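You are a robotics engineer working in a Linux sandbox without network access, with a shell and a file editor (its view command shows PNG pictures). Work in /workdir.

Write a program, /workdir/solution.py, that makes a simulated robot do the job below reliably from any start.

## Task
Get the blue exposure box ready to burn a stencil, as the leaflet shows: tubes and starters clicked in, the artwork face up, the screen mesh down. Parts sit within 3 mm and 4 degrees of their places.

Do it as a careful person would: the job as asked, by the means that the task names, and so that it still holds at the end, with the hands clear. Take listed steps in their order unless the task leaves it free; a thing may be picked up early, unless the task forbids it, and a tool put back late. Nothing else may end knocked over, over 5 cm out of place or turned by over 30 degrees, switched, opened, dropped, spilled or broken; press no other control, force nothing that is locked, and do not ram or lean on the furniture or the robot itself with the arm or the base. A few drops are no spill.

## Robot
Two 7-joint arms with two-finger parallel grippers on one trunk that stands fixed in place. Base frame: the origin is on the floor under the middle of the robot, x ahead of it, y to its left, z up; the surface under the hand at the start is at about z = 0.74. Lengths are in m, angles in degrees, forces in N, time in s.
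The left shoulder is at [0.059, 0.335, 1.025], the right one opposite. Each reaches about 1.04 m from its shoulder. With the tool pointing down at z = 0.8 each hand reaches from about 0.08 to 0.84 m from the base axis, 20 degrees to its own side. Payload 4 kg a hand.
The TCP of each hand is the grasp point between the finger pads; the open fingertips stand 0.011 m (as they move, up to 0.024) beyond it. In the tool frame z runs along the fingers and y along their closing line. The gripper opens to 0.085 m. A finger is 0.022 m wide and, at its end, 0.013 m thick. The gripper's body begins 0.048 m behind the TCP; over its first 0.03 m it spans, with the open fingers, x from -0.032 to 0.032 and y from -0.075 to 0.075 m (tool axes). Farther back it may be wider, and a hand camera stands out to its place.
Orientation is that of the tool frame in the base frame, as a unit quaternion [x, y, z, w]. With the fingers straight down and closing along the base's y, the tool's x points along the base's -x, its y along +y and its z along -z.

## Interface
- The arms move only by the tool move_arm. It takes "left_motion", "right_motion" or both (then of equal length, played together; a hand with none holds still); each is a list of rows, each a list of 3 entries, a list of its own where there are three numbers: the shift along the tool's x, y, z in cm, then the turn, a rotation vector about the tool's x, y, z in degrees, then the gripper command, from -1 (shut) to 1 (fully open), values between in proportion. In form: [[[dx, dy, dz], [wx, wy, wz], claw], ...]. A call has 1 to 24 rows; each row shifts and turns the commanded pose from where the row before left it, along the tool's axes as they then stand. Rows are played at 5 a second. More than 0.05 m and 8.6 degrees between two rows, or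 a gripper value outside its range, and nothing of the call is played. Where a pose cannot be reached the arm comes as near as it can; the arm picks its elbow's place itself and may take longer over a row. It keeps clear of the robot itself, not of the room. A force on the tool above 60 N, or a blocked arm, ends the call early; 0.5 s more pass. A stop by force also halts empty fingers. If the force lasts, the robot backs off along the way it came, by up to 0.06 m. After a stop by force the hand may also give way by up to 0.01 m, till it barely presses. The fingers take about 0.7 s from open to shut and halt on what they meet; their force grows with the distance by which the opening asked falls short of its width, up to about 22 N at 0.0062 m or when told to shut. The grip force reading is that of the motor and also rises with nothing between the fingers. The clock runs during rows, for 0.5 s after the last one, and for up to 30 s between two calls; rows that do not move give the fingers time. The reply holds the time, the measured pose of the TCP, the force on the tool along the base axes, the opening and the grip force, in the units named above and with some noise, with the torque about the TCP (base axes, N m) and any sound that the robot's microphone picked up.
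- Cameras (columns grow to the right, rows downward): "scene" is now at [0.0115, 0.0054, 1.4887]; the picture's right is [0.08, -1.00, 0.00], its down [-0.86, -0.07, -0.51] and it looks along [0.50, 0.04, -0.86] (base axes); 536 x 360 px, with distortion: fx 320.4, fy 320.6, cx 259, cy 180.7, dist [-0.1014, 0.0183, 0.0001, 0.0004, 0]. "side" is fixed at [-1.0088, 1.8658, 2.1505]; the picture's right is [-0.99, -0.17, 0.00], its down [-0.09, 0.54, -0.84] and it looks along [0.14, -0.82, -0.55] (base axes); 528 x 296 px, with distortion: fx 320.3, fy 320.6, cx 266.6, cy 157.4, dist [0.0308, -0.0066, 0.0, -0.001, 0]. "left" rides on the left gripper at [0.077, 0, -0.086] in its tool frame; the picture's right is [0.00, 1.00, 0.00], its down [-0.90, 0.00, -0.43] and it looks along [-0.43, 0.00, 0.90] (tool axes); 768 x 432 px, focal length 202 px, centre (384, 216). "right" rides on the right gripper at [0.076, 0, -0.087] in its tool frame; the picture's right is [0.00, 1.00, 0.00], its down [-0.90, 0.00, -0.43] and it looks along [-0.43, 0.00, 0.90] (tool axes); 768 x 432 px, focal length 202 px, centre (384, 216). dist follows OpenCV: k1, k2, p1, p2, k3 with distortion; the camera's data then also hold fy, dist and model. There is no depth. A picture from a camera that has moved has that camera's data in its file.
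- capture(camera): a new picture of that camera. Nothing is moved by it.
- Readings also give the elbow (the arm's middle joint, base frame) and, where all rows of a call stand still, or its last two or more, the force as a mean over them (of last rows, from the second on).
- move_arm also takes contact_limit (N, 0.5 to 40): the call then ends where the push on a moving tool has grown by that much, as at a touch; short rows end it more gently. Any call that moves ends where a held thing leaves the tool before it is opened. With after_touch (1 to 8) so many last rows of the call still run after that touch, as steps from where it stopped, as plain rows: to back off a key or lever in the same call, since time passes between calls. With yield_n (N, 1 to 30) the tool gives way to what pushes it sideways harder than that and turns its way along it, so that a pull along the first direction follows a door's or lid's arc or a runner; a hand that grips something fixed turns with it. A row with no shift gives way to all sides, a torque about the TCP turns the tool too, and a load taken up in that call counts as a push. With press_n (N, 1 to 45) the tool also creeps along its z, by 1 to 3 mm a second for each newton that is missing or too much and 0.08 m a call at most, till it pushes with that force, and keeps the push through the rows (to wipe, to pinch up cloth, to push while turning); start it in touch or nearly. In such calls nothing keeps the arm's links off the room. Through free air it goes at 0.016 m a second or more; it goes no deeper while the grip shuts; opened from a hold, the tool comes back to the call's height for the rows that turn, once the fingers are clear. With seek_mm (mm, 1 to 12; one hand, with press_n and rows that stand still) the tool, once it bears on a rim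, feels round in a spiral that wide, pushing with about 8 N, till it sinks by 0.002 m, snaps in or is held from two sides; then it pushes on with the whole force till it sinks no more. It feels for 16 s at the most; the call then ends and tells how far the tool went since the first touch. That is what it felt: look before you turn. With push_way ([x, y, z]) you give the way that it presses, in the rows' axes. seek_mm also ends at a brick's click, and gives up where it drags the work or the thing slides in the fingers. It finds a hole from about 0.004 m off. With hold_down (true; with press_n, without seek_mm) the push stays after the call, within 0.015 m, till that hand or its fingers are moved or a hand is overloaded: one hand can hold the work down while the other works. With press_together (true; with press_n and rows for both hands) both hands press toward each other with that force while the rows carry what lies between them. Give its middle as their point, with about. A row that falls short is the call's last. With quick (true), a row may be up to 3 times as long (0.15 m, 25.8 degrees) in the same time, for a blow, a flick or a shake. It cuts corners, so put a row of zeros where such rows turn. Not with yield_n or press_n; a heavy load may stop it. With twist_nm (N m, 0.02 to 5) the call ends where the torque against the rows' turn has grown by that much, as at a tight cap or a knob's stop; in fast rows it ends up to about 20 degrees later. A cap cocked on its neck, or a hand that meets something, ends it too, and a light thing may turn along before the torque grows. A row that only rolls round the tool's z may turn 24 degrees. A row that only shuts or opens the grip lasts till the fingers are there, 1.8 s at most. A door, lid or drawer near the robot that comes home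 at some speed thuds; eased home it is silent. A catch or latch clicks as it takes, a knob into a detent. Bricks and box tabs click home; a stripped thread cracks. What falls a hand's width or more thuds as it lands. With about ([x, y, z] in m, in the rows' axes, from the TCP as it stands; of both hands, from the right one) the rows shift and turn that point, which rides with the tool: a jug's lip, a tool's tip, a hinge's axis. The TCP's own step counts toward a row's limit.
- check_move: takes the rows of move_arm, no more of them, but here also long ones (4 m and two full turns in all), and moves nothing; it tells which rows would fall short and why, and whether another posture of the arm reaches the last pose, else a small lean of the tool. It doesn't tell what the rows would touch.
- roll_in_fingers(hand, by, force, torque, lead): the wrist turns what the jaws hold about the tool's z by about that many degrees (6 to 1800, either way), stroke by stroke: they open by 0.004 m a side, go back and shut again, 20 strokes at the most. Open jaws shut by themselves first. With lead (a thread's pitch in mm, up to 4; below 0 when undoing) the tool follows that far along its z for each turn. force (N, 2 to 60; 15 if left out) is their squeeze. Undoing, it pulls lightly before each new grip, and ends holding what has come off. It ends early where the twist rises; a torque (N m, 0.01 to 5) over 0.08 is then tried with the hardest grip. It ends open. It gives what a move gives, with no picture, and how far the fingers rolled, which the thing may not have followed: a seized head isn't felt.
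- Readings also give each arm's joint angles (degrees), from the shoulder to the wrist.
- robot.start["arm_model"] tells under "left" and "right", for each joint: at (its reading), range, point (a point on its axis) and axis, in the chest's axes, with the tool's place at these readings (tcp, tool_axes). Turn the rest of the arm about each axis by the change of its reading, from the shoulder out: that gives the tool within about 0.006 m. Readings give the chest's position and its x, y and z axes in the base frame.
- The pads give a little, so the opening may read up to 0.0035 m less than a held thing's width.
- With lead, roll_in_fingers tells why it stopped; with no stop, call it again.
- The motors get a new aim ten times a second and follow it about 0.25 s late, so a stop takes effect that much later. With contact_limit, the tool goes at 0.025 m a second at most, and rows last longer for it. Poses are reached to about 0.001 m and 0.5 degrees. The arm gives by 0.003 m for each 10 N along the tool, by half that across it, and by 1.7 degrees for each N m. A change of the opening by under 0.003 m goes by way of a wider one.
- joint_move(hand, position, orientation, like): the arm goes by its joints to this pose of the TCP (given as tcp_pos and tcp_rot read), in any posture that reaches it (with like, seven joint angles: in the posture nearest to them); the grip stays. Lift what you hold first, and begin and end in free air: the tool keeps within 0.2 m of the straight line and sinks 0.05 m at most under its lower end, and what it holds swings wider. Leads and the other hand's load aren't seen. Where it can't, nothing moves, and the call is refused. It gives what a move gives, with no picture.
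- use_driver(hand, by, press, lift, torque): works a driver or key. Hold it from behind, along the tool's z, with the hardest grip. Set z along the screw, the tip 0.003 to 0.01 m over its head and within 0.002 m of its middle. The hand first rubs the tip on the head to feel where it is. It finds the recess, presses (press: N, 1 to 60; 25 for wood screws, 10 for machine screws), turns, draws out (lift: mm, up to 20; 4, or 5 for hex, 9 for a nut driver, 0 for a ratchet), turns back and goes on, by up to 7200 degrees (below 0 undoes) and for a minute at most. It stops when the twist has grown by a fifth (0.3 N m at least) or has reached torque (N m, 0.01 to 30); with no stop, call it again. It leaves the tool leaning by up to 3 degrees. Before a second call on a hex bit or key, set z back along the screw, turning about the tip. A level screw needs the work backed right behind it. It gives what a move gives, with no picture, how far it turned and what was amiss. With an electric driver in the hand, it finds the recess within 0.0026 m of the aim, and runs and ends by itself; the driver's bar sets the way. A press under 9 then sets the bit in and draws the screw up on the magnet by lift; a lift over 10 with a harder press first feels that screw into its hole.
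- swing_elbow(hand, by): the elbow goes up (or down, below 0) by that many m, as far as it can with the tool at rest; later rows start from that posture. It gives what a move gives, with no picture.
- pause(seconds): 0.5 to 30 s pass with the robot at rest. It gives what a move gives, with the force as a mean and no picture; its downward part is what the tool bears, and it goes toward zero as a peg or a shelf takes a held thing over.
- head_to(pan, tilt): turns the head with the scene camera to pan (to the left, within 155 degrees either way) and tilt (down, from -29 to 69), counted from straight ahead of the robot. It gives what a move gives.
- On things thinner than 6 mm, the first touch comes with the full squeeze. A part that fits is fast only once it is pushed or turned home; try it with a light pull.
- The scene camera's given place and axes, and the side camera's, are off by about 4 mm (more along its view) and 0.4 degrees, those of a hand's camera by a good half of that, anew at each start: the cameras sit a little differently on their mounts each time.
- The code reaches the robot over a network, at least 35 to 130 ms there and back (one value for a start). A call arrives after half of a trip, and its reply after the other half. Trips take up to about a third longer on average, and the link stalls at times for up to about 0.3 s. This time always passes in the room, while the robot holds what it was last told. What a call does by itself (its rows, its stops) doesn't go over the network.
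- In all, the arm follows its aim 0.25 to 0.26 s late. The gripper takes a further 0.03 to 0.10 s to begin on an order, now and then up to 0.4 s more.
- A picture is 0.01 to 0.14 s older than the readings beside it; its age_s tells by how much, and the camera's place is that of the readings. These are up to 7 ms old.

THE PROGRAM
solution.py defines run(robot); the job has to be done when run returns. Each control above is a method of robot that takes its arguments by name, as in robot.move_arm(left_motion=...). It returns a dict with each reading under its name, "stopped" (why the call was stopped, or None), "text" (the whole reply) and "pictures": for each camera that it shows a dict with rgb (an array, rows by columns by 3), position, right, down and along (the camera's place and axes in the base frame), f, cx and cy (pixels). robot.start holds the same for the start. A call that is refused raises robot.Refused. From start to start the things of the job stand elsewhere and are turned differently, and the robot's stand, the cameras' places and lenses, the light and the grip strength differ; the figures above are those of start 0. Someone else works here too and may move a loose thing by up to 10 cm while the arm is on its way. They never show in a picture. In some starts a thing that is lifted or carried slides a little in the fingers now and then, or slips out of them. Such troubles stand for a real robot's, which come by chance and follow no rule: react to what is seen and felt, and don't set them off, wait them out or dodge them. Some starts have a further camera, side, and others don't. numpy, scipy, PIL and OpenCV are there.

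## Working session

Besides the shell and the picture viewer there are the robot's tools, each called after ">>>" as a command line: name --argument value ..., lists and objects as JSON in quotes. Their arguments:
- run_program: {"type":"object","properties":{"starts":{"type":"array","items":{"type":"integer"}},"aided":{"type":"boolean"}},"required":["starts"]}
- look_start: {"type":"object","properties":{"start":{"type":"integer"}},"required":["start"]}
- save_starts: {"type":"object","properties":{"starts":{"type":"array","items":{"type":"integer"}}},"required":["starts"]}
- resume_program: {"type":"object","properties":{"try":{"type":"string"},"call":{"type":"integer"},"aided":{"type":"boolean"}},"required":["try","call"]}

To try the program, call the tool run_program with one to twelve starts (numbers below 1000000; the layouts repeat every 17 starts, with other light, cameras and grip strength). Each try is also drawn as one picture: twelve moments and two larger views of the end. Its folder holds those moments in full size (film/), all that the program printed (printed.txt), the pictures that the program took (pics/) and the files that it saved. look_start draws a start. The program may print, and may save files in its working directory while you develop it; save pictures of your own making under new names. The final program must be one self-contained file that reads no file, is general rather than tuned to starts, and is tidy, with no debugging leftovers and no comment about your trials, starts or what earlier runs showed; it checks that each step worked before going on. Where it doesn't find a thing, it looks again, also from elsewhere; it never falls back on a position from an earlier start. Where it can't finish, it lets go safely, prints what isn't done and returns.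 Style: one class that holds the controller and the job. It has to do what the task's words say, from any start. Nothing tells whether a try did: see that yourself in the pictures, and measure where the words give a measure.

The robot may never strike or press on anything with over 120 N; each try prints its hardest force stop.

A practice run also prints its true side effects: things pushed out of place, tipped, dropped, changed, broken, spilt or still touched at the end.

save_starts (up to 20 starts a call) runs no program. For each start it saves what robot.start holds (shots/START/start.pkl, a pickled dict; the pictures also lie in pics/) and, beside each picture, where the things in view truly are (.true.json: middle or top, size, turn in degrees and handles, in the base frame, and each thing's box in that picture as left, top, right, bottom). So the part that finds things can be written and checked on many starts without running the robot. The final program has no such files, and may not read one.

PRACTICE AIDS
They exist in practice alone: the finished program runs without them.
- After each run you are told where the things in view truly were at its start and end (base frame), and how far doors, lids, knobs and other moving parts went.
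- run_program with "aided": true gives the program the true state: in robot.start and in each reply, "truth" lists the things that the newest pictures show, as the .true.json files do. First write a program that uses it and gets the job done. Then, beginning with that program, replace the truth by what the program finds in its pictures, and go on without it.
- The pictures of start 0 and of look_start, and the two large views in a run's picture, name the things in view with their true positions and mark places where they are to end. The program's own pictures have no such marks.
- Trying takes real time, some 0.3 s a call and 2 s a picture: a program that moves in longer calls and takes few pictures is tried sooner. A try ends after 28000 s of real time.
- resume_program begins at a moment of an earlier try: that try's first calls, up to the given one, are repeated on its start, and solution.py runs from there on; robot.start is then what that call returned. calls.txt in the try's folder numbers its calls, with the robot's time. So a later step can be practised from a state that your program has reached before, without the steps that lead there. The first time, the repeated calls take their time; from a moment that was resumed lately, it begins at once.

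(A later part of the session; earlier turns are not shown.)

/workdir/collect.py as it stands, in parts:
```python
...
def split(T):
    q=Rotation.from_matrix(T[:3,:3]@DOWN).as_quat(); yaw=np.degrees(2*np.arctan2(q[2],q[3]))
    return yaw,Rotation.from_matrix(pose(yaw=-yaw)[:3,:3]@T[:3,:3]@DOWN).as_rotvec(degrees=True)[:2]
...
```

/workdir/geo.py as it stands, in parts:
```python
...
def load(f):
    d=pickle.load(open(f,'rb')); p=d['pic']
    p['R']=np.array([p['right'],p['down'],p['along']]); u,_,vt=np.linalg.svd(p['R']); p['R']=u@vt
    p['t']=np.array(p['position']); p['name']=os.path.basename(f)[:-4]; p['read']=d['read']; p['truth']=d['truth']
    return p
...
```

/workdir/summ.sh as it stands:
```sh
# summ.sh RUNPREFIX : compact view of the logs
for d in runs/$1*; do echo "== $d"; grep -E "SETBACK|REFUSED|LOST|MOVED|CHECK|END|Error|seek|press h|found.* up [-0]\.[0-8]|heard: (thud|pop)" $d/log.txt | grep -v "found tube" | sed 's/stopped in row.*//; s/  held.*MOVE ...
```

```bash
cd /workdir && sed -n 1,420p src/d_job.py
```

```text
# ---------------------------------------------------------------- the controller and the job

TRIES = 6
TRIES = 4  #DEV
LOOSE_SHAPES = (DECK, SCREEN, PAD, ARTWORK, TUBE, WEIGHT, STARTER)
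# the least score at which a fit counts as the part
TRUST = {"box": 0.4, "tube": 0.34, "starter": 0.5, "deck": 0.42, "artwork": 0.48, "screen": 0.48, "pad": 0.48,
         "weight": 0.55}


def misplacement(shape, T, goal):
    """By how many mm and degrees a part at T is off the goal, in the nearest of its like poses."""
    if shape.round:
        degrees = min(angle(T[:3, 2], way * goal[:3, 2]) for way in (1, -1))
    else:
        degrees = min(np.degrees(np.linalg.norm(step_between(T @ twin, goal)[:3])) for twin in shape.twins)
    return np.linalg.norm(T[:3, 3] - goal[:3, 3]) / MM, degrees


def among(thing, things):
    return any(thing is other for other in things)


class Setback(Exception):
    """A step didn't work; the job goes on after a new look for the part at fault, or at the whole table."""

    def __init__(self, message, part=None):
        super().__init__(message)
        self.part = part


class ExposureBoxJob:
    """Works with one hand at a time while the other waits at its side."""

    def __init__(self, robot):
        self.robot = robot
        self.reading = robot.start
        self.hand = None
        self.gap = OPEN
        self.mounts = {}
        self.stack = []
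        self.loose = []
        self.ghosts = []
        self.held = None
        self.clutter = np.zeros(MAP_SIZE, np.float32)
        self.clicked = False
        self.surveys = 0

    # ------------------------------------------------------------ moving

    def tool(self):
        turn = Rotation.from_quat(self.reading[self.hand + "_tcp_rot"]).as_rotvec(degrees=True)
        return pose(self.reading[self.hand + "_tcp_pos"], turn)

    def opening(self):
        return self.reading[self.hand + "_finger_gap"] / MM

    def move(self, poses, rest=1, **options):
        """Plays the poses and some rows at rest; tells whether it was stopped on the way."""
        steps = [step_between(a, b) for a, b in zip([self.tool(), *poses], poses)] + [np.zeros(6)] * rest
        rows = [[(step[3:] * 100).tolist(), np.degrees(step[:3]).tolist(), 2 * self.gap / OPEN - 1] for step in steps]
        for first in range(0, len(rows), 24):
            self.reading = self.robot.move_arm(**{self.hand + "_motion": rows[first:first + 24]}, **options)
            for line in self.reading["text"].splitlines():
                for sound in re.findall(r"\b(snap|pop)\b", line) if "heard" in line else ():
                    self.clicked = sound == "snap"
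            if self.held:
                self.held.part.T = self.tool() @ self.held.T
                if self.opening() < self.held.grip.width - 6 or "left the tool" in str(self.reading["stopped"]):
                    part, self.held = self.held.part, None
                    log('LOST at', self.tool()[:3, 3].round(3), 'gap %.1f' % self.opening())  #DEV
                    raise Setback(f"the {part.shape.name} slipped out of the fingers", part)
            if self.reading["stopped"]:
                return True
        return False

    def fingers(self, gap):
        self.gap = gap
        self.move([], rest=3)

    def align(self, goal, tries=4):
        """Brings the tool to a nearby pose as exactly as the arm allows."""
        for _ in range(tries):
            step = step_between(self.tool(), goal)
            if np.linalg.norm(step[3:]) < 0.45 * MM and np.degrees(np.linalg.norm(step[:3])) < 0.25:
                return
            self.move(leg(self.tool(), goal))

    def feel(self, goal, slow=0.012, limit=4):
        """Goes straight to the goal, slowly at the end; tells whether a touch stopped it."""
        start = self.tool()
        share = max(0.0, 1 - slow / (np.linalg.norm(goal[:3, 3] - start[:3, 3]) + 1e-9))
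        near = nudged(start, share * step_between(start, goal))
        return self.move(leg(start, near, 5 * MM, 2) + leg(near, goal, 2 * MM, 1), contact_limit=limit)

    def others(self, *skipped):
        """Shapes and poses of the known parts, without the one in the hand and the skipped ones."""
        skipped += (self.held.part,) if self.held else ()
        return [(part.shape, part.T) for part in self.stack + self.loose if not among(part, skipped)]

    def headroom(self):
        """A function that tells by how much tool poses must rise to keep the hand and its load over all things."""
        terrain = widened(np.maximum(self.clutter, heights_of(self.others())), 0.015).clip(TABLE + 0.02)
        body = hand_points(self.held.grip.width if self.held else OPEN)
        if self.held:
            body = np.vstack([body, carry(self.held.T, self.held.part.shape.points)])

        def lack(poses):
            points = carry(np.array(poses), body)
            return max(0.0, (terrain[cells(points)] + 0.022 - points[..., 2]).max())

        return lack

    def over(self, T, height=0.0):
        """A pose at least so high over T that is within reach and clear of all things."""
        lack = self.headroom()
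        for _ in range(2):
            height += lack([within_reach(self.hand, raised(T, height))])
        return within_reach(self.hand, raised(T, min(height, CEILING - T[2, 3])))

    def route(self, start, goal, height, bulge):
        """Level poses from over the start to over the goal, in a bow toward the robot, short of the last joint's stop."""
        joint = -SIDE[self.hand] * self.reading[self.hand + "_joint angles"][6]
        rolls = joint + wrap(roll(self.hand, start) - joint), roll(self.hand, goal)
        a, b = (np.r_[T[:2, 3], turn, yaw_and_lean(T)[1]] for T, turn in zip((start, goal), rolls))
        way = np.linalg.norm((b - a)[:2]) + np.pi * bulge
        count = int(max(way / 0.03, (abs(b - a)[2:].sum() + 150 * way) / 8)) + 2
        poses = []
        for share in np.linspace(0, 1, count):
            x, y, turn, *lean = a + (b - a) * share
            place = np.array([x - bulge * np.sin(np.pi * share), y, height])
            poses.append(within_reach(self.hand, upright(place, easy_yaw(self.hand, place) + turn, lean)))
        return poses

    def travel(self, goal):
        """Goes up, across and down to a pose, as low as the things on the way allow."""
        start, lack, choices = self.tool(), self.headroom(), []
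        for bulge in (0.0, 0.06, 0.12):
            height = max(start[2, 3], goal[2, 3])
            for _ in range(4):
                poses = self.route(start, goal, height, bulge)
                short = lack(poses)
                if short < 2 * MM or height >= CEILING:
                    break
                height = min(height + short, CEILING)
            cramped = min(stretch(self.hand, T) for T in poses) < SHORTEST
            choices.append((height + 0.5 * bulge + 10 * short + 0.1 * cramped, poses))
        level = min(choices, key=lambda choice: choice[0])[1]
        corners = [start, *level, goal]
        legs = [leg(a, b) for a, b in zip(corners, corners[1:]) if np.abs(a - b).max() > 1e-4]
        stopped = self.move([T for poses in legs for T in poses + poses[-1:] * (len(poses) > 1)])
        if stopped or np.linalg.norm(self.tool()[:3, 3] - goal[:3, 3]) > 0.02:
            raise Setback(f"the {self.hand} arm didn't get where it was sent")

    def rest(self):
        """Sends the hand at work to its waiting place, and brings the elbow up there if it has strayed."""
        self.gap = OPEN
        place = np.array([0.4, 0.38 * SIDE[self.hand], CEILING])
        self.travel(upright(place, easy_yaw(self.hand, place) - 70 * SIDE[self.hand]))
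        if np.abs(self.reading[self.hand + "_joint angles"][:3]).max() > 25:
            self.reading = self.robot.joint_move(
                hand=self.hand, position=self.reading[self.hand + "_tcp_pos"],
                orientation=self.reading[self.hand + "_tcp_rot"], like=[-7, 5, 0, 100, 0, 75, 70])
            log('joint_move', np.round(self.reading[self.hand + "_joint angles"]))  #DEV

    def use(self, hand):
        if hand != self.hand:
            self.rest()
            self.hand = hand

    # ------------------------------------------------------------ looking

    def picture(self):
        """A view of the hand's camera; a held part is measured in it too."""
        tool = self.tool()
        view = make_view(self.robot.capture(camera=self.hand)["pictures"][self.hand], tool,
                         self.mounts.get(self.hand, np.zeros(6)),
                         [carry(tool, body) for body in hand_bodies(self.opening())])
        held = self.held
        if held:
            held.part.T, moved = in_fingers(held.part.shape, tool @ held.prior, view, self.others())
            held.T = inv(tool) @ held.part.T
            held.prior = held.T if moved else held.prior
            view.load = [(held.part.shape, held.part.T)]
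        keep(self, view)  #DEV
        return view

    def picture_from(self, T):
        self.travel(T)
        return self.picture()

    def look(self, part):
        """Views from here and from beside here, two of which show much of the part."""
        first, lack, others = self.picture(), self.headroom(), self.others(part)

        def merit(T):
            view, shift = copy(first), T @ inv(first.tool)
            view.T, view.load = shift @ first.T, [(shape, shift @ load) for shape, load in first.load]
            shown = len(visible(view, part.shape, part.T, others)[0])
            return shown / np.linalg.norm(view.T[:3, 3] - part.T[:3, 3])

        shifts = carry(spin(yaw_and_lean(first.tool)[0]),
                       list(product((-0.06, 0, 0.06), (-0.16, -0.1, -0.05, 0.05, 0.1, 0.16), (0, 0.04))))
        places = [within_reach(self.hand, pose(shift) @ first.tool) for shift in shifts]
        places = [T for T in places if not lack([T]) and abs(roll(self.hand, T)) < 165
                  and stretch(self.hand, T) > SHORTEST and -SIDE[self.hand] * T[1, 3] < 0.24]
        places.sort(key=lambda T: -merit(T) / (1 + 2 * np.linalg.norm(T[:3, 3] - first.tool[:3, 3])))
        views = [first]
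        if places:
            views.append(self.picture_from(places[0]))
            apart = [T for T in places if np.linalg.norm(T[:3, 3] - places[0][:3, 3]) > 0.07]
            if apart and merit(first.tool) < 0.5 * merit(places[0]):
                views.append(self.picture_from(apart[0]))
        return views

    def look_round(self, place, turns):
        """Views from all round a place on the table."""
        self.gap = OPEN
        outward = (place - shoulder(self.hand)) * (1, 1, 0)
        middle = np.r_[place[:2], TABLE + 0.21] - unit(outward) * max(0.0, np.linalg.norm(outward) - 0.62)
        yaws = easy_yaw(self.hand, middle) - SIDE[self.hand] * np.array(turns)
        return [self.picture_from(self.over(upright(middle, yaw) @ spot(x=-30))) for yaw in yaws]

    def confirm(self, part, views, sigma, lenience=0.0):
        """Measures a part near its known pose; the whole stack goes with a part of it."""
        others = self.others(part)
        found = straightened(part.shape, measure(part.shape, part.T, views, others, sigma), views, others)
        log(' confirm', part.shape.name, '%.2f' % found.score, found.count, S6(step_between(part.T, found.T)), ERR(part.shape, found.T))  #DEV
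        if found.score < TRUST[part.shape.name] - lenience:
            raise Setback(f"the {part.shape.name} isn't where it was", part)
        self.shift(part, found.T)

    def shift(self, part, T):
        change = T @ inv(part.T)
        for moved in self.stack if among(part, self.stack) else [part]:
            moved.T = change @ moved.T

    def survey(self):
        """Finds the stack and the loose parts, along further lines over the table while any is missing."""
        views = []
        for round_, x in enumerate(np.roll(SURVEY_LINES, -self.surveys)):
            pairs = {hand: self.scan(hand, x) for hand in SIDE}
            views += [pair[0] for hand in SIDE for pair in pairs[hand]]
            known, self.loose = self.loose, []
            if not self.find_stack(views):
                continue
            for hand in SIDE:
                if hand not in self.mounts:
                    self.map_clutter(pairs)
                    self.calibrate(hand, [view for pair in pairs[hand] for view in pair])
            for part in known:
                self.admit(part.shape, [measure(part.shape, part.T, views, self.others())], views)
            table = plan_views(views, *WORK_AREA)
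            for shape in filter(self.missing, LOOSE_SHAPES):
                self.find(shape, views, table, thorough=round_ > 0)
            self.map_clutter(pairs)
            if not any(map(self.missing, LOOSE_SHAPES)):
                break
        self.surveys += 1
        if not self.stack:
            raise Setback("the box wasn't found")

    def scan(self, hand, x):
        """Three pairs of views of the hand's half of the table."""
        self.use(hand)
        self.gap = OPEN
        places = [(x + ahead, 0.04 + SIDE[hand] * aside) for ahead, aside in ((-0.05, 0.46), (0.05, 0.26), (-0.05, 0.06))]
        return [[self.picture_from(within_reach(hand, upright((x + step, y, CEILING), 90 * SIDE[hand])))
                 for step in (-0.02, 0.02)] for x, y in places]

    def map_clutter(self, pairs):
        self.clutter = clutter(np.vstack([stereo(*pair) for hand in SIDE for pair in pairs[hand]]), self.others())

    def find_stack(self, views):
        """Finds the box, or the topmost large part on it; tells whether it did."""
        large = [part for part in self.stack if part.shape.size > 0.07]
        shape, level = (large[-1].shape, large[-1].T[2, 3] - TABLE) if large else (BOX, 0.0)
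        rests = [raised(rest, level) for rest in shape.rests]
        found = max(search(shape, rests, views, plan_views(views, *WORK_AREA), [], 3), key=lambda f: f.score)
        log('stack', shape.name, '%.2f' % found.score, ERR(shape, found.T))  #DEV
        if found.score < TRUST[shape.name]:
            return False
        if large:
            self.shift(large[-1], min((found.T @ twin for twin in shape.twins),
                                      key=lambda T: angle(T[:3, 0], large[-1].T[:3, 0])))
        else:
            self.stack = [SimpleNamespace(shape=BOX, T=found.T)]
        return True

    def calibrate(self, hand, views):
        """Finds how the camera sits on the hand, from views round the box, and corrects the given views."""
        self.use(hand)
        mount = calibrate(views[2:] + self.look_round(self.stack[0].T[:3, 3], (110, 35, -35, -110)), self.stack[0].T)
        log('mount', hand, None if mount is None else S6(mount))  #DEV
        if mount is None:
            raise Setback(f"the {hand} camera couldn't be matched to the box")
        self.mounts[hand] = mount
        for view in views:
            view.T = nudged(view.given, mount)

    def missing(self, shape):
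        """Whether a part of this shape is neither seated nor known to lie somewhere."""
        return sum(seat.shape is shape for seat in SEATS) > sum(part.shape is shape for part in self.stack + self.loose)

    def forget(self, part):
        self.loose = [other for other in self.loose if other is not part]

    def admit(self, shape, fits, views):
        """Takes the most trusted of these fits as loose parts, as long as such parts are missing."""
        for trust, found in sorted(((credit(shape, f, views, self.others()), f) for f in fits), key=lambda pair: -pair[0]):
            ghost = any(shape is other and np.linalg.norm(found.T[:3, 3] - place) < 0.012 for other, place in self.ghosts)
            if self.missing(shape) and trust > TRUST[shape.name] and not ghost and not collides(shape, found.T, self.others()):
                log('found', shape.name, '%.2f' % trust, found.T[:3, 3].round(3), 'up %.2f' % found.T[2, 2], ERR(shape, found.T))  #DEV
                self.loose.append(SimpleNamespace(shape=shape, T=found.T))

    def find(self, shape, views, table, thorough):
        """Searches a map of the table for missing parts of a shape; if thorough, also tumbled and on the stack."""
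        low = (0, 0.008, 0.016) if shape.round else (0.006, 0.017)
        trials = [(table, low, shape.rests)]
        if thorough:
            high = np.arange(0.016, heights_of(self.others(*self.loose)).max() - TABLE + 0.004, 0.009)
            on_stack = plan_views(views, self.stack[0].T[:2, 3], (0.2, 0.2), table.cell)
            trials += [(table, low, shape.tumbled), (on_stack, high, [*shape.rests, *shape.tumbled])]
        self.admit(shape, [found for layer, floors, rests in trials if rests for found in search(
            shape, [raised(rest, floor) for rest in rests for floor in floors], views, layer, self.others(),
            12 if shape.round else 3)], views)

    def find_again(self, part):
        """Looks for a loose part round the place where it was last seen; tells whether it was found."""
        place = part.T[:3, 3]
        views = self.look_round(place, (110, 0, -110))
        self.forget(part)
        self.admit(part.shape, [measure(part.shape, part.T, views, self.others())], views)
        if self.missing(part.shape):
            self.find(part.shape, views, plan_views(views, place[:2], (0.22, 0.22), WORK_AREA[2]), thorough=True)
        if self.missing(part.shape):
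            self.ghosts.append((part.shape, place))
        return not self.missing(part.shape)

    # ------------------------------------------------------------ choosing a grip

    def crowding(self, things):
        """A function that gives the cost of what is near the hand at a pose and on its way there."""
        maps = [(widened(self.clutter, margin), weight) for margin, weight in ((0.005, 1.0), (0.02, 0.15))]

        def cost(T, gap):
            points = carry(np.array([T, T @ spot(z=-15), T @ spot(z=-35)]), hand_points(gap)).reshape(-1, 3)
            total = sum(weight * np.clip(4 * (heights[cells(points)] - points[:, 2]).max() / MM + 4, 0, 40)
                        for heights, weight in maps)
            for shape, place in things:
                local = carry(inv(place), points)
                near = local[((local > shape.points.min(0) - 0.012) & (local < shape.points.max(0) + 0.012)).all(1)]
                room = distance(shape, near).min(initial=1.0) / MM
                total += (max(0.0, 12 - room) / 5) ** 2 + 25 * max(0.0, 2 - room)
            return total

        return cost

    def cheapest(self, poses, hand, gap, crowding):
        """The cost and the pose of the best of these tool poses."""
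        best = np.inf, None
        for cost, T in sorted(((strain(hand, T), T) for T in poses if T[2, 2] < -0.4), key=lambda option: option[0]):
            if cost >= best[0]:
                break
            best = min(best, (cost + crowding(T, gap), T), key=lambda option: option[0])
        return best

    def base(self, seat):
        return next(part for part in self.stack if part.shape is seat.base)

    def place(self, seat):
        return self.base(seat).T @ seat.T

    def plan(self, seat, parts, hands):
        """The cheapest part, hand and grip for a seat, with the tool's pose for gripping."""
        best = SimpleNamespace(cost=150.0, part=None)
        twins = np.array(seat.shape.twins)
        for part in parts:
            at_pick, at_seat = self.crowding(self.others()), self.crowding(self.others(part))
            foot = carry(part.T, part.shape.points)[:, 2].min()
            floor = TABLE + BOARD * (foot > TABLE + BOARD - 2.5 * MM)
            for grip, hand in product(sorted(GRIPS[seat.shape.name], key=lambda grip: grip.cost), hands):
                if grip.cost >= best.cost:
                    break
                poses = part.T @ twins @ grip.T
                lowest = carry(poses, np.vstack(hand_bodies(grip.width)[:2]))[..., 2].min(1)
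                cost, T = self.cheapest(poses[lowest > min(floor, foot) - 0.5 * MM], hand, grip.opening, at_pick)
                cost += grip.cost
                if cost < best.cost:
                    cost += self.cheapest(self.place(seat) @ twins @ grip.T, hand, grip.release, at_seat)[0]
                if cost < best.cost:
                    best = SimpleNamespace(cost=cost, part=part, hand=hand, grip=grip, T=T, floor=floor)
        if best.part is None:
            raise Setback(f"no {seat.shape.name} was found that a hand can take to its seat")
        log('plan', seat.shape.name, best.hand, '%.1f' % best.cost, best.grip.T[:3, 3].round(3), 'gc %.1f' % best.grip.cost, 'tilt %.0f roll %.0f' % (angle(best.T[:3, 2], -UP), roll(best.hand, best.T)))  #DEV
        return best

    # ------------------------------------------------------------ taking and seating

    def fetch(self, seat):
        """Takes up a part for the seat."""
        for _ in range(4):
            parts = [part for part in self.loose if part.shape is seat.shape]
            astray = [part for part in parts if np.all(np.abs(carry(inv(self.stack[0].T), [part.T[:3, 3]])[0, :2]) < BOX.points.max(0)[:2])]
            plan = self.plan(seat, astray or parts, SIDE)
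            self.use(plan.hand)
            self.gap = OPEN
            self.travel(self.over(plan.T, 0.075))
            views = self.look(plan.part)
            self.confirm(plan.part, views, spread(4, 4))
            if self.take(self.plan(seat, [plan.part], [plan.hand]), views):
                return
        raise Setback(f"the {seat.shape.name} couldn't be gripped", plan.part)

    def take(self, plan, views):
        """Closes the fingers on a part and lifts it; tells whether they got it."""
        part, grip = plan.part, plan.grip
        in_part = inv(part.T) @ plan.T
```

```bash
cd /workdir && sed -n 421,900p src/d_job.py
```

```text
        self.gap = grip.opening
        self.travel(within_reach(self.hand, plan.T @ spot(z=-45)))
        last = self.picture()
        self.confirm(part, views + [last], spread(1.5, 1.5))
        goal = part.T @ in_part
        lowest = carry(goal, np.vstack(hand_bodies(grip.width)[:2]))[:, 2].min()
        goal = goal @ pose(-UP * max(0.0, plan.floor + 0.8 * MM - lowest))
        if not self.feel(goal @ spot(z=-24), slow=0):
            self.align(goal @ spot(z=-24), tries=2)
            touched = self.feel(goal)
        else:
            touched = True
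        short = step_between(self.tool(), goal)[5]
        log(' at grip', touched, S6(step_between(goal, self.tool())))  #DEV
        if touched and short > 2.5 * MM:
            tips = carry(self.tool(), [(0, side * (grip.opening / 2 + 5) * MM, tip(grip.opening) * MM) for side in (1, -1)])
            np.maximum.at(self.clutter, cells(tips), tips[:, 2])
        else:
            if touched:
                self.move([self.tool() @ spot(z=tip(grip.opening) - tip(grip.width) - 1.5)])
            elif abs(short) > 0.8 * MM:
                self.feel(goal)
            step = step_between(part.T @ in_part, self.tool()) * (0, 1, 0, 1, 0, 1)
            self.fingers(0)
            log(' gap %.1f' % self.opening())  #DEV
            if abs(self.opening() - grip.width + 1) < 4:
                T = inv(nudged(in_part, step))
                self.held = SimpleNamespace(part=part, grip=grip, T=T, prior=T, origin=part.T)
                self.move(leg(self.tool(), raised(self.tool(), 0.025), 6 * MM))
                return True
            self.fingers(grip.opening)
        self.withdraw()
        return False

    def withdraw(self):
        self.move(leg(self.tool(), within_reach(self.hand, self.tool() @ spot(z=-40)), 0.01, 3))

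    def release(self):
        grip, self.held = self.held.grip, None
        self.gap = grip.release
        self.move([raised(self.tool(), -1 * MM)], rest=3)
        self.withdraw()

    def press(self, force, **options):
        self.move([], rest=5, press_n=force, push_way=(-self.tool()[2, :3]).tolist(), **options)

    def click_home(self, part):
        """Presses on a part from above with the shut fingertips."""
        top = carry(part.T, part.shape.points)[:, 2].max()
        start = self.tool()
        start[:2, 3] += (np.r_[part.T[:2, 3], top + 0.012] - carry(start, [UP * tip(0) * MM])[0])[:2]
        start[2, 3] = top + 0.012 - tip(0) * MM * start[2, 2]
        self.fingers(0)
        self.feel(start, slow=0)
        self.feel(raised(start, -0.018), limit=8)
        self.withdraw()

    def insert(self, seat):
        """Lowers the held part into its seat and lets go of it there."""
        held, base = self.held, self.base(seat)
        poses = self.place(seat) @ np.array(seat.shape.twins) @ inv(held.T)
        chosen = self.cheapest(poses, self.hand, held.grip.release, self.crowding(self.others()))[1]
        if chosen is None:
            raise Setback(f"the {seat.shape.name}'s seat is out of reach")
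        in_base = inv(base.T) @ chosen @ held.T

        def goal(height):
            return raised(base.T @ in_base @ inv(held.T), height)

        def height():
            return held.part.T[2, 3] - self.place(seat)[2, 3]

        for attempt in range(4):
            self.travel(self.over(goal(seat.entry)))
            views = self.look(base)
            self.confirm(base, views, spread(1.5, 3))
            self.travel(self.over(goal(seat.entry)))
            self.feel(goal(seat.entry + 6 * MM), slow=0)
            self.confirm(base, views + [self.picture()], spread(0.5, 1))
            self.align(goal(seat.entry + 3 * MM))
            log(' hover', S6(step_between(goal(seat.entry + 3 * MM), self.tool())), 'tilt %.0f roll %.0f' % (angle(self.tool()[:3, 2], -UP), roll(self.hand, self.tool())))  #DEV
            self.clicked = False
            touched = self.feel(goal(-3 * MM), slow=seat.entry + 6 * MM)
            log(' down', touched, self.clicked, 'h %.1f' % (height() / MM), S6(step_between(goal(0), self.tool())))  #DEV
            if seat.clicks and height() < 4.5 * MM and not self.clicked:
                self.press(12)
                log(' press', self.clicked, 'h %.1f' % (height() / MM))  #DEV
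            if not seat.clicks and 1.2 * MM < height() < seat.entry - 2 * MM:
                self.press(7)
                log(' press h %.1f' % (height() / MM))  #DEV
            if height() > 2.5 * MM and attempt and not self.clicked:
                self.press(9, seek_mm=2 + attempt / 2)
                log(' seek h %.1f' % (height() / MM), S6(step_between(goal(0), self.tool())))  #DEV
            self.picture()
            degrees = misplacement(seat.shape, held.part.T, self.place(seat))[1]
            log(' in seat %.1f mm %.1f deg h %.1f' % (*misplacement(seat.shape, held.part.T, self.place(seat)), height() / MM))  #DEV
            if self.clicked if seat.clicks else height() < 2.5 * MM and degrees < 4:
                break
            self.move(leg(self.tool(), raised(self.tool(), seat.entry + 6 * MM - height()), 5 * MM))
        else:
            raise Setback(f"the {seat.shape.name} didn't go into its seat", held.part)
        for _ in range(0 if seat.clicks else 3):
            if np.linalg.norm((held.part.T - self.place(seat))[:2, 3]) > 0.7 * MM:
                self.feel(goal(height()), slow=0, limit=8)
                log(' centre', ((held.part.T - self.place(seat))[:3, 3] / MM).round(1))  #DEV
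        self.release()
        if seat.clicks and not self.clicked:
            self.click_home(held.part)

    def check(self, part, seat):
        """Looks at a part that was let go in its seat; tells whether it sits right."""
        self.travel(self.over(self.tool(), 0.03))
        self.fingers(OPEN)
        views = self.look(part)
        self.confirm(part, views, spread(2, 2), lenience=0.1)
        if not self.sits(part, seat):
            self.confirm(self.base(seat), views, spread(1, 2))
        return self.sits(part, seat) and (self.clicked or not seat.clicks)

    def sits(self, part, seat):
        millimetres, degrees = misplacement(seat.shape, part.T, self.place(seat))
        log('CHECK', seat.shape.name, '%.1f mm %.1f deg' % (millimetres, degrees), ((part.T - self.place(seat))[:3, 3] / MM).round(1), self.clicked)  #DEV
        return millimetres < 2.8 and degrees < 3.8

    def install(self, seat):
        dump(self)  #DEV
        self.fetch(seat)
        part = self.held.part
        self.insert(seat)
        if self.check(part, seat):
            self.forget(part)
            self.stack.append(part)

    def clear_hand(self):
        """Sets a held part down where it was taken, and raises the hand."""
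        if self.held:
            home = self.held.origin @ inv(self.held.T)
            self.travel(self.over(home, 0.02))
            self.feel(raised(home, -5 * MM))
            self.release()
        self.move(leg(self.tool(), self.over(self.tool(), 0.03), 0.01, 3))
        self.gap = OPEN

    # ------------------------------------------------------------ the job

    def recover(self, setback):
        self.clear_hand()
        if not (among(setback.part, self.loose) and self.find_again(setback.part)):
            self.survey()

    def run(self):
        for self.hand in ("right", "left"):
            self.reading = self.robot.swing_elbow(hand=self.hand, by=0.1)
            self.rest()
        setback, tries = Setback("nothing has been seen yet"), Counter()
        while len(self.stack) <= len(SEATS) and tries[len(self.stack)] < TRIES:
            tries[len(self.stack)] += 1
            try:
                if setback:
                    self.recover(setback)
                setback = None
                self.install(SEATS[len(self.stack) - 1])
            except Setback as trouble:
                setback = trouble
                log('SETBACK', setback)  #DEV
            except self.robot.Refused as refusal:
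                setback = Setback(str(refusal))
                log('REFUSED', setback)  #DEV
        with suppress(Setback, self.robot.Refused):
            self.clear_hand()
        with suppress(Setback, self.robot.Refused):
            self.rest()
        left = [seat.shape.name for seat in SEATS[max(len(self.stack) - 1, 0):]]
        print(f"Not done: {', '.join(left)} ({setback or 'it would not sit right'})." if left else "The box is ready.")


def run(robot):
    ExposureBoxJob(robot).run()
```

```bash
cd /workdir && cat dev.py && cat prof.py && cat q6.py && ls runs | tail -30 && sh summ.sh 015 && cat shots/0/pics/000_scene.true.json | head -150
```

```text
import glob,pickle,sys,time,os,re
SRC=''.join(open(f).read() for f in sorted(glob.glob('/workdir/src/*.py')))
exec(compile(SRC,'/workdir/all.py','exec')); open('/workdir/all.py','w').write(SRC)
log=lambda *a:None; ERR=lambda *a:""; keep=dump=log
np.set_printoptions(precision=2,suppress=True,linewidth=200)
NAMES={'box':'exposure box','deck':'window deck','artwork':'artwork plate','screen':'coated screen','pad':'pressure pad','tube':'lamp tube','starter':'lamp starter','weight':'ring weight'}
MID={'box':31,'deck':15.5,'artwork':3,'screen':10,'pad':27.5,'tube':0,'starter':0,'weight':0}
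def loadv(f,mount=None):
    D=pickle.load(open(f,'rb')); h=D['hand']; r=D['read']
    tool=pose(r[h+'_tcp_pos'],Rotation.from_quat(r[h+'_tcp_rot']).as_rotvec(degrees=True))
    v=make_view(D['pic'],tool,np.zeros(6) if mount is None else mount[h],[carry(tool,b) for b in hand_bodies(r[h+'_finger_gap']*1000)])
    v.hand=h; v.truth=D['truth']; v.name=os.path.basename(f)[:-4]; v.raw=D['pic']['rgb']; v.D=D
    return v
def truths(views):
    out={}
    for v in views:
        for t in v.truth or []:
            if 'size' in t: out[t['name'],tuple(t['centre'])]=t
    return list(out.values())
def err(shape,T,tr):
    c=carry(T,[[0,0,MID[shape.name]*MM]])[0]
    ts=[t for t in tr if t['name']==NAMES[shape.name]]
    if not ts: return np.full(3,999.),0,None
    t=min(ts,key=lambda t:np.linalg.norm(c-t['centre']))
    if shape.name=='tube': a=wrap(2*(heading(T[:3,2])-t['yaw']))/2
    elif shape.round: a=min(angle(T[:3,2],UP),angle(T[:3,2],-UP))-t['tilt']
    elif shape.name=='box': a=wrap(heading(T[:3,0])-t['yaw'])
    else: a=wrap(2*(heading(T[:3,0])-t['yaw']))/2
    return (c-t['centre'])*1000,a,t
def draw(v,items,S=2,crop=True,others=()):
    im=cv2.resize(v.raw[:,:,::-1],None,fx=S,fy=S,interpolation=cv2.INTER_CUBIC); U=[]
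    im[cv2.resize(v.free,None,fx=S,fy=S)<0.5]+=np.array([40,0,0],np.uint8)
    for sh,T in items:
        P,n=visible(v,sh,T,others)
        if not len(P): continue
        m=match(v,T,P,n,1.5); uv=pixel(v,carry(T,P)); U.append(uv)
        for p,o,s in zip(uv,m.off,m.sure):
            cv2.circle(im,tuple(((p+0.5)*S-0.5).round().astype(int)),0 if S<3 else 1,(0,255,0) if s>0.5 and abs(o)<0.8 else (0,0,255),-1)
    if crop and U:
        uv=np.vstack(U); lo=np.maximum((uv.min(0)-20)*S,0).astype(int); hi=((uv.max(0)+20)*S).astype(int); im=im[lo[1]:hi[1],lo[0]:hi[0]]
    return im
def sheet(ims,name='/workdir/v/a.png',cols=2,W=700,A=0.7):
    ims=[cv2.resize(i,None,fx=min(W/i.shape[1],W*A/i.shape[0]),fy=min(W/i.shape[1],W*A/i.shape[0]),interpolation=cv2.INTER_AREA) for i in ims]
    H=max(i.shape[0] for i in ims)
    ims=[np.pad(i,((0,H-i.shape[0]),(0,W-i.shape[1]),(0,0))) for i in ims]
    while len(ims)%cols: ims.append(ims[0]*0)
    cv2.imwrite(name,np.vstack([np.hstack(ims[i:i+cols]) for i in range(0,len(ims),cols)]))
def rundir(s): return [d for d in sorted(glob.glob(f'/workdir/runs/*_start{s}')) if glob.glob(d+'/*survey*')][0]
SH={s.name:s for s in (BOX,DECK,SCREEN,PAD,ARTWORK,TUBE,STARTER,WEIGHT)}
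def allv(s):
    m=pickle.load(open(rundir(s)+'/mount.pk','rb'))
    return [loadv(f,m) for f in sorted(glob.glob(rundir(s)+'/*.pkl'))]
def tpose(sh,t):
    if sh is TUBE: return pose(t['centre'],[0,0,t['yaw']])@pose(turn=(0,90,0))
    return pose(np.array(t['centre'])-[0,0,MID[sh.name]*MM],[0,0,t['yaw']])
def lv(run,n):
    D=pickle.load(open(glob.glob(f'/workdir/runs/{run}*')[-1]+'/v%03d.pk'%n,'rb')); h=D['hand']; r=D['read']
    D['pic']['rgb']=cv2.imdecode(D['pic']['rgb'],1)
    tool=pose(r[h+'_tcp_pos'],Rotation.from_quat(r[h+'_tcp_rot']).as_rotvec(degrees=True))
    v=make_view(D['pic'],tool,np.zeros(6) if D['mount'] is None else D['mount'],[carry(tool,b) for b in hand_bodies(r[h+'_finger_gap']*1000)])
    v.truth=D['truth']; v.raw=D['pic']['rgb']; v.D=D; v.hand=h; v.n=n; v.parts=[(SH[a],T) for a,T in D['parts']]
    v.held=D['held'] and (SH[D['held'][0]],tool@D['held'][1])
    return v
def nums(run): return [int(f[-6:-3]) for f in sorted(glob.glob(glob.glob(f'/workdir/runs/{run}*')[-1]+'/v???.pk'))]
S6=lambda s:'[%.1f %.1f %.1f|%.1f %.1f %.1f]'%(*np.degrees(s[:3]),*(s[3:]*1000))
def state(run,n):
    S=pickle.load(open(glob.glob(f'/workdir/runs/{run}*')[-1]+'/s%03d.pk'%n,'rb'))
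    job=ExposureBoxJob(SimpleNamespace(start={})); job.hand=S['hand']; job.mounts=S['mounts']; job.clutter=S['clutter']
    job.stack=[SimpleNamespace(shape=SH[a],T=T) for a,T in S['stack']]; job.loose=[SimpleNamespace(shape=SH[a],T=T) for a,T in S['loose']]
    return job
def mapim(job,S=4):
    H=np.maximum(job.clutter,0); K=heights_of(job.others())
    im=np.dstack([np.clip((K-0.72)/0.12,0,1)*(K>0),np.clip((K-0.72)/0.12,0,1)*(K>0),np.clip((H-0.66)/0.25,0,1)])*255
    return cv2.resize(im[30:210,30:340][::-1,::-1].astype(np.uint8),None,fx=S,fy=S,interpolation=cv2.INTER_NEAREST)
import os; os.environ['OMP_NUM_THREADS']='1'; os.environ['OPENBLAS_NUM_THREADS']='1'
from dev import *
import cProfile,pstats,resource
cv2.setNumThreads(1)
ERR=lambda *a:''
run='014_start41'
ns=nums(run)[:12]
S=pickle.load(open(sorted(glob.glob(f'runs/{run}/s*.pk'))[0],'rb'))
t=time.time()
vs=[lv(run,n) for n in ns]
for v in vs: v.T=nudged(v.given,S['mounts'][v.hand])
print('views',time.time()-t, resource.getrusage(0).ru_maxrss/1e3)
job=ExposureBoxJob(SimpleNamespace(start={}))
pr=cProfile.Profile(); pr.enable()
job.find_stack(vs[::2]); print(time.time()-t,resource.getrusage(0).ru_maxrss/1e3)
tb=plan_views(vs[::2],*WORK_AREA); [job.find(sh,vs[::2],tb,False) for sh in LOOSE_SHAPES]; print([p.shape.name for p in job.loose]); print(time.time()-t,resource.getrusage(0).ru_maxrss/1e3)
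job.map_clutter({'left':[vs[0:2],vs[2:4],vs[4:6]],'right':[vs[6:8],vs[8:10],vs[10:12]]}); print(time.time()-t,resource.getrusage(0).ru_maxrss/1e3)
p=job.plan(SEATS[0],[p for p in job.loose if p.shape is TUBE],SIDE); print(time.time()-t)
p=job.plan(SEATS[2],[p for p in job.loose if p.shape is STARTER],SIDE); print(time.time()-t)
p=job.plan(SEATS[4],[p for p in job.loose if p.shape is DECK],SIDE); print(time.time()-t)
pr.disable(); pstats.Stats(pr).sort_stats('tottime').print_stats(14)
import os; os.environ['OMP_NUM_THREADS']='1'; os.environ['OPENBLAS_NUM_THREADS']='1'
from dev import *
for run in [os.path.basename(r) for r in sorted(glob.glob('runs/015*'))]:
    L=open(f'runs/{run}/log.txt').read().splitlines(); N=nums(run); last=None
    seated=False
    for i,l in enumerate(L):
        if 'confirm pad' not in l: continue
        n=int(l.split()[0]); seated=seated or 'CHECK pad' in L[i+1]
        if not seated or (last and n-last<5): continue
        last=n
        vs=[lv(run,k) for k in N if n-4<=k<=n]
        for v in vs: v.load=[v.held] if v.held else []
        P=dict((s.name,T) for s,T in vs[-1].parts); oth=[p for p in vs[-1].parts if p[0] not in (PAD,) and not (vs[-1].held and p[0] is WEIGHT)]
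        sc=measure(SCREEN,P['screen'],vs,[p for p in oth if p[0] is not SCREEN]+[(PAD,P['pad'])],spread(1.5,3))
        f=measure(PAD,P['pad'],vs,oth,spread(1.5,3))
        tw=min((sc.T@spot(z=1.5)@t for t in PAD.twins),key=lambda T:angle(T[:3,0],f.T[:3,0]))
        g=measure(PAD,tw,vs,oth,spread((0.01,0.01,1),(1.5,1.5,0.01)))
        tr={t['name']:t for t in vs[-1].truth if 'centre' in t}
        rel=tw[:3,:3].T@(np.subtract(tr['pressure pad']['centre'],tr['coated screen']['centre']))*1000
        print(run[-2:],n,len(vs),'scr %.2f tilt %.1f z %.1f'%(sc.score,angle(sc.T[:3,2],UP),sc.T[2,3]*1000-808),'| free %.2f'%f.score,S6(step_between(tw,f.T)),'| flat %.2f'%g.score,S6(step_between(tw,g.T))[9:],'true',rel[:2].round(1))
009_start21
009_start22
009_start23
009_start24
009_start25
010_start26
010_start27
010_start28
010_start29
010_start30
010_start31
010_start32
010_start33
012_start34
012_start37
013_start34
013_start35
013_start36
013_start37
013_start38
013_start39
014_start41
014_start49
014_start50
015_start51
015_start52
015_start53
015_start54
015_start55
015_start56
== runs/015_start51
 tub1.3/3.2 tub1.3/3.2
101  MOVED [-2.5 1.8 0.1|0.4 0.8 -1.9] 124 true-prior(0.6 0.1 -1.8) tilt 4
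110  MOVED [0.0 -0.0 0.1|-0.2 0.2 0.3] 108 true-prior(0.0 -1.5 -0.2) tilt 0
 tub1.8/2.0 tub1.8/2.0 sta0.9/0.3 sta0.9/0.3
165 SETBACK the starter isn't where it was
 sta0.9/0.2 sta0.9/0.2 dec0.4/0.1 dec0.4/0.1 art0.8/0.6 art0.8/0.6
310  press h 9.8
327  press h -0.1
 scr0.6/0.2 scr0.6/0.2 pad2.1/1.3 pad2.1/1.3 wei0.8/0.9 wei0.8/0.9
431  press h 3.4
446  press h 3.1
447     > {'press_n': 9, 'seek_mm': 2.5} the left tool went since the first touch: [0.0025, 0.0026, -0.0005] F [-3.7, 3.3, 7.0]
447  seek h 2.6 [0.2 0.1 -0.2|-3.6 -3.5 -2.6]
 wei1.4/0.5 wei1.4/0.5
471 END real 1385 s, sim 881.4
== runs/015_start52
 tub0.5/1.1 tub0.5/1.1 tub0.5/1.1 tub0.5/1.1 sta0.5/0.2 sta0.5/0.2 sta0.7/0.2 sta0.7/0.2 dec0.4/0.3 dec0.4/0.3 art1.1/0.3 art1.1/0.3 scr0.3/0.3 scr0.3/0.3
316  MOVED [-0.8 -1.4 0.2|1.4 -0.6 -2.9] 223 true-prior(1.1 0.2 -0.9) tilt 0
 pad3.2/0.6 pad2.7/0.5 wei0.8/1.3 wei0.8/1.3 wei0.5/1.4 wei0.5/1.4
401 END real 1152 s, sim 724.6
== runs/015_start53
 63  MOVED [-0.0 -0.1 -0.1|-0.2 0.9 -1.0] 125 true-prior(0.7 0.0 0.4) tilt 11
 tub0.5/0.4 tub0.5/0.4 tub0.7/0.6 tub0.7/0.6 sta0.8/0.1 sta0.8/0.1 sta1.0/0.1 sta1.0/0.1 dec0.3/0.2 dec0.3/0.2 art0.4/0.6 art0.4/0.6
283  press h 0.4
 scr1.3/1.4 scr1.3/1.4 pad1.4/1.5 pad1.4/1.5
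354  press h 3.3
369  press h 3.5
370     > {'press_n': 9, 'seek_mm': 2.5} the left tool went since the first touch: [0.0029, -0.0006, -0.0001] F [0.6, 3.7, 6.4]
370  seek h 3.5 [0.5 -0.0 0.4|2.0 -2.7 -3.4]
385  press h 3.6
386     > {'press_n': 9, 'seek_mm': 3.0} the left tool went since the first touch: [0.0006, 0.0046, 0.0] F [-1.6, -3.3, 6.5]
386  seek h 3.5 [-0.1 0.6 -0.3|-3.3 -2.8 -3.5]
 wei0.2/1.8 wei0.2/1.8 wei0.6/0.4 wei0.6/0.4
443 END real 1371 s, sim 818.8
== runs/015_start54
 tub0.7/0.6 tub0.7/0.6
 86 SETBACK the left arm didn't get where it was sent
 tub1.2/0.4 tub1.2/0.4 sta0.6/0.3 sta0.6/0.3
193  MOVED [0.0 -0.0 -0.0|-0.1 0.1 2.4] 46 true-prior(-0.7 0.1 3.3) tilt 0
 sta0.2/0.4 sta0.2/0.4 dec0.8/0.2 dec0.8/0.2 art0.7/0.4 art0.7/0.4
318  MOVED [0.2 0.0 -0.1|-1.1 0.2 3.8] 339 true-prior(-0.1 0.2 3.1) tilt 0
324  press h -0.6
 scr0.8/0.2 scr0.8/0.2
347  MOVED [2.0 -2.4 0.4|1.3 1.3 -1.2] 219 true-prior(1.6 0.6 0.1) tilt 1
358  press h 0.9
 pad1.4/1.7 pad1.4/1.7 wei0.9/0.3 wei0.9/0.3 wei0.5/1.1 wei0.5/1.1
444 END real 1265 s, sim 792.4
== runs/015_start55
 76     > {} heard: pop F [0.3, 1.2, -0.1]
 tub0.5/1.6 tub0.5/1.6 tub0.2/2.2 tub0.2/2.2
131  MOVED [-0.0 -0.2 0.0|-0.4 0.5 3.4] 44 true-prior(0.3 -0.2 5.0) tilt 0
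 sta0.9/0.1 sta0.9/0.1 sta1.3/0.2 sta1.3/0.2 dec0.4/0.2 dec0.4/0.2 art0.8/0.4 art0.8/0.4 scr0.5/0.3 scr0.5/0.3
326  MOVED [2.3 -2.4 0.0|0.8 -0.0 -0.6] 219 true-prior(0.8 0.0 0.2) tilt 1
 pad1.9/0.6 pad1.9/0.6 wei0.7/1.2 wei0.7/1.2 wei0.6/1.0 wei0.6/1.0
400 END real 1126 s, sim 708.2
== runs/015_start56
 66  MOVED [-0.1 0.0 0.1|0.7 0.3 -1.2] 123 true-prior(1.8 -0.1 -0.4) tilt 6
 78     > {} heard: pop F [0.2, 0.4, 0.5]
 tub1.5/0.1 tub1.5/0.1
103  MOVED [-0.4 3.0 0.2|-2.7 0.1 0.1] 120 true-prior(-0.7 -0.4 2.9) tilt 63
105  MOVED [-0.0 1.2 0.1|-1.1 -0.0 2.3] 120 true-prior(0.5 0.0 1.9) tilt 63
 tub1.8/0.9 tub1.8/0.9 sta0.7/0.0 sta0.7/0.0 sta0.5/0.3 sta0.5/0.3
203  MOVED [0.3 -0.2 -0.3|0.5 0.9 3.3] 507 true-prior(0.2 -0.2 4.0) tilt 1
205  MOVED [-1.1 0.3 0.2|0.4 -0.0 2.3] 546 true-prior(1.4 -1.5 3.8) tilt 2
207  MOVED [-2.7 0.1 0.6|0.8 -1.0 1.6] 579 true-prior(1.6 -1.1 4.9) tilt 4
 dec0.3/0.2 dec0.3/0.2 art0.9/0.5 art0.9/0.5
268  MOVED [-0.3 -0.3 -0.1|-0.7 0.3 5.8] 337 true-prior(0.5 0.5 6.4) tilt 0
 scr0.6/0.3 scr0.6/0.3 pad0.7/1.0 pad0.7/1.0
350  press h 2.5
358  MOVED [0.0 -0.0 -0.0|-0.8 0.9 1.0] 105 true-prior(0.1 0.1 1.3) tilt 1
367  press h 1.1
 wei0.9/0.8 wei0.9/0.8 wei0.9/1.2 wei0.9/1.2
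411 END real 1280 s, sim 729.1
{"time_s": 0.0, "things": [{"name": "exposure box", "centre": [0.469, 0.058, 0.771], "size": [0.22, 0.17, 0.062], "yaw": 92.0, "tilt": 0, "foot_top_z": [0.74, 0.802], "box": [206, 134, 296, 203]}, {"name": "window deck", "centre": [0.65, 0.48, 0.773], "size": [0.22, 0.17, 0.031], "yaw": -120.0, "tilt": 0, "foot_top_z": [0.758, 0.789], "box": [78, 81, 167, 147]}, {"name": "artwork plate", "centre": [0.462, 0.41, 0.761], "size": [0.11, 0.056, 0.006], "yaw": -90.0, "tilt": 0, "foot_top_z": [0.758, 0.764], "box": [105, 155, 148, 175]}, {"name": "coated screen", "centre": [0.656, -0.209, 0.768], "size": [0.18, 0.13, 0.02], "yaw": -91.0, "tilt": 0, "foot_top_z": [0.758, 0.778], "box": [317, 101, 381, 142]}, {"name": "pressure pad", "centre": [0.698, 0.045, 0.767], "size": [0.133, 0.083, 0.055], "yaw": 90.0, "tilt": 0, "foot_top_z": [0.74, 0.795], "box": [241, 96, 286, 123]}, {"name": "ring weight", "centre": [0.411, 0.533, 0.758], "size": [0.042, 0.042, 0.02], "yaw": 10.0, "tilt": 0, "foot_top_z": [0.748, 0.768], "box": [71, 170, 90, 187]}, {"name": "ring weight", "centre": [0.693, 0.186, 0.75], "size": [0.042, 0.042, 0.02], "yaw": 7.0, "tilt": 0, "foot_top_z": [0.74, 0.76], "box": [211, 101, 226, 116]}, {"name": "lamp tube", "centre": [0.406, -0.166, 0.76], "size": [0.136, 0.016, 0.016], "yaw": -91.0, "tilt": 3, "foot_top_z": [0.752, 0.768], "box": [311, 191, 365, 201]}, {"name": "lamp tube", "centre": [0.56, -0.345, 0.755], "size": [0.136, 0.016, 0.016], "yaw": 97.0, "tilt": 10, "foot_top_z": [0.739, 0.771], "box": [373, 150, 420, 156]}, {"name": "lamp starter", "centre": [0.467, -0.432, 0.758], "size": [0.021, 0.021, 0.036], "yaw": 155.0, "tilt": 0, "foot_top_z": [0.74, 0.776], "box": [427, 176, 440, 189]}, {"name": "lamp starter", "centre": [0.472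, -0.369, 0.758], "size": [0.021, 0.021, 0.036], "yaw": 23.0, "tilt": 0, "foot_top_z": [0.74, 0.776], "box": [404, 173, 416, 185]}, {"name": "lamp board", "centre": [0.559, -0.208, 0.75], "size": [0.26, 0.34, 0.02], "yaw": -91.0, "tilt": 0, "foot_top_z": [0.74, 0.76], "box": [301, 105, 402, 209]}, {"name": "deck board", "centre": [0.562, 0.41, 0.749], "size": [0.26, 0.34, 0.018], "yaw": -90.0, "tilt": 0, "foot_top_z": [0.74, 0.758], "box": [79, 97, 191, 194]}, {"name": "leaflet", "centre": [0.877, 0.099, 0.873], "size": [0.42, 0.193, 0.265], "yaw": -83.0, "tilt": 0, "foot_top_z": [0.74, 1.005], "box": [184, -12, 323, 95]}]}
```

View /workdir/start0/pics/000_scene.png

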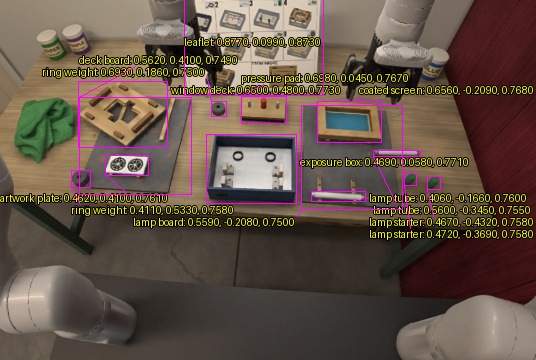

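```bash
cd /workdir && ls runs/015_start53 | grep -v '^[vs][0-9]' ; ls runs/015_start53/film runs/015_start53/pics | head -40; head -5 runs/015_start53/calls.txt | cut -c1-300; cat runs/015_start53/printed.txt; du -sh runs; df -h . | tail -1; python - <<'E'
import json,glob
for s in range(17):
    T={}
    for f in glob.glob(f'shots/{s}/pics/*.true.json'):
        for t in json.load(open(f))['things']:
            if 'size' in t: T[t['name'],tuple(t['centre'])]=t
    print(s,[(k[0].split()[-1][:4],t['tilt']) for k,t in T.items() if t['tilt']>0])
E
```

```text
calls.txt
film
film.png
log.txt
pics
printed.txt
solution.py
runs/015_start53/film:
00_0s.png
01_25s.png
02_61s.png
03_128s.png
04_163s.png
05_210s.png
06_268s.png
07_334s.png
08_416s.png
09_542s.png
10_671s.png
11_819s.png

runs/015_start53/pics:
000_left.json
000_left.png
000_right.json
000_right.png
000_scene.json
000_scene.png
000_side.json
000_side.png
009_left.json
009_left.png
012_left.json
012_left.png
014_left.json
014_left.png
016_left.json
016_left.png
019_left.json
019_left.png
021_left.json
021_left.png
025_right.json
025_right.png
027_right.json
027_right.png
029_right.json
1 1.6 s swing_elbow
2 5.9 s move_arm
3 7.8 s swing_elbow
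4 12.3 s move_arm
5 13.2 s move_arm
The box is ready.
2.3G	runs
/dev/vda        252G  3.7G   78G   5% /
0 [('tube', 3), ('tube', 10)]
1 [('weig', 21), ('tube', 9), ('tube', 8)]
2 [('deck', 5), ('scre', 9), ('tube', 63), ('tube', 9)]
3 [('deck', 3), ('scre', 9), ('tube', 3)]
4 [('weig', 18), ('tube', 84)]
5 [('scre', 5), ('tube', 10), ('tube', 63)]
6 [('scre', 5), ('tube', 9), ('tube', 9)]
7 [('tube', 9), ('tube', 9)]
8 [('deck', 6), ('weig', 21)]
9 [('deck', 6), ('tube', 9)]
10 [('deck', 5), ('scre', 11), ('tube', 3), ('tube', 9)]
11 [('deck', 3), ('scre', 6), ('tube', 9)]
12 [('scre', 8), ('tube', 3)]
13 [('deck', 10), ('tube', 10), ('tube', 9)]
14 [('deck', 7), ('scre', 6), ('pad', 6), ('weig', 22), ('tube', 9)]
15 [('deck', 3), ('pad', 4), ('tube', 3)]
16 [('pad', 6), ('tube', 3)]
```

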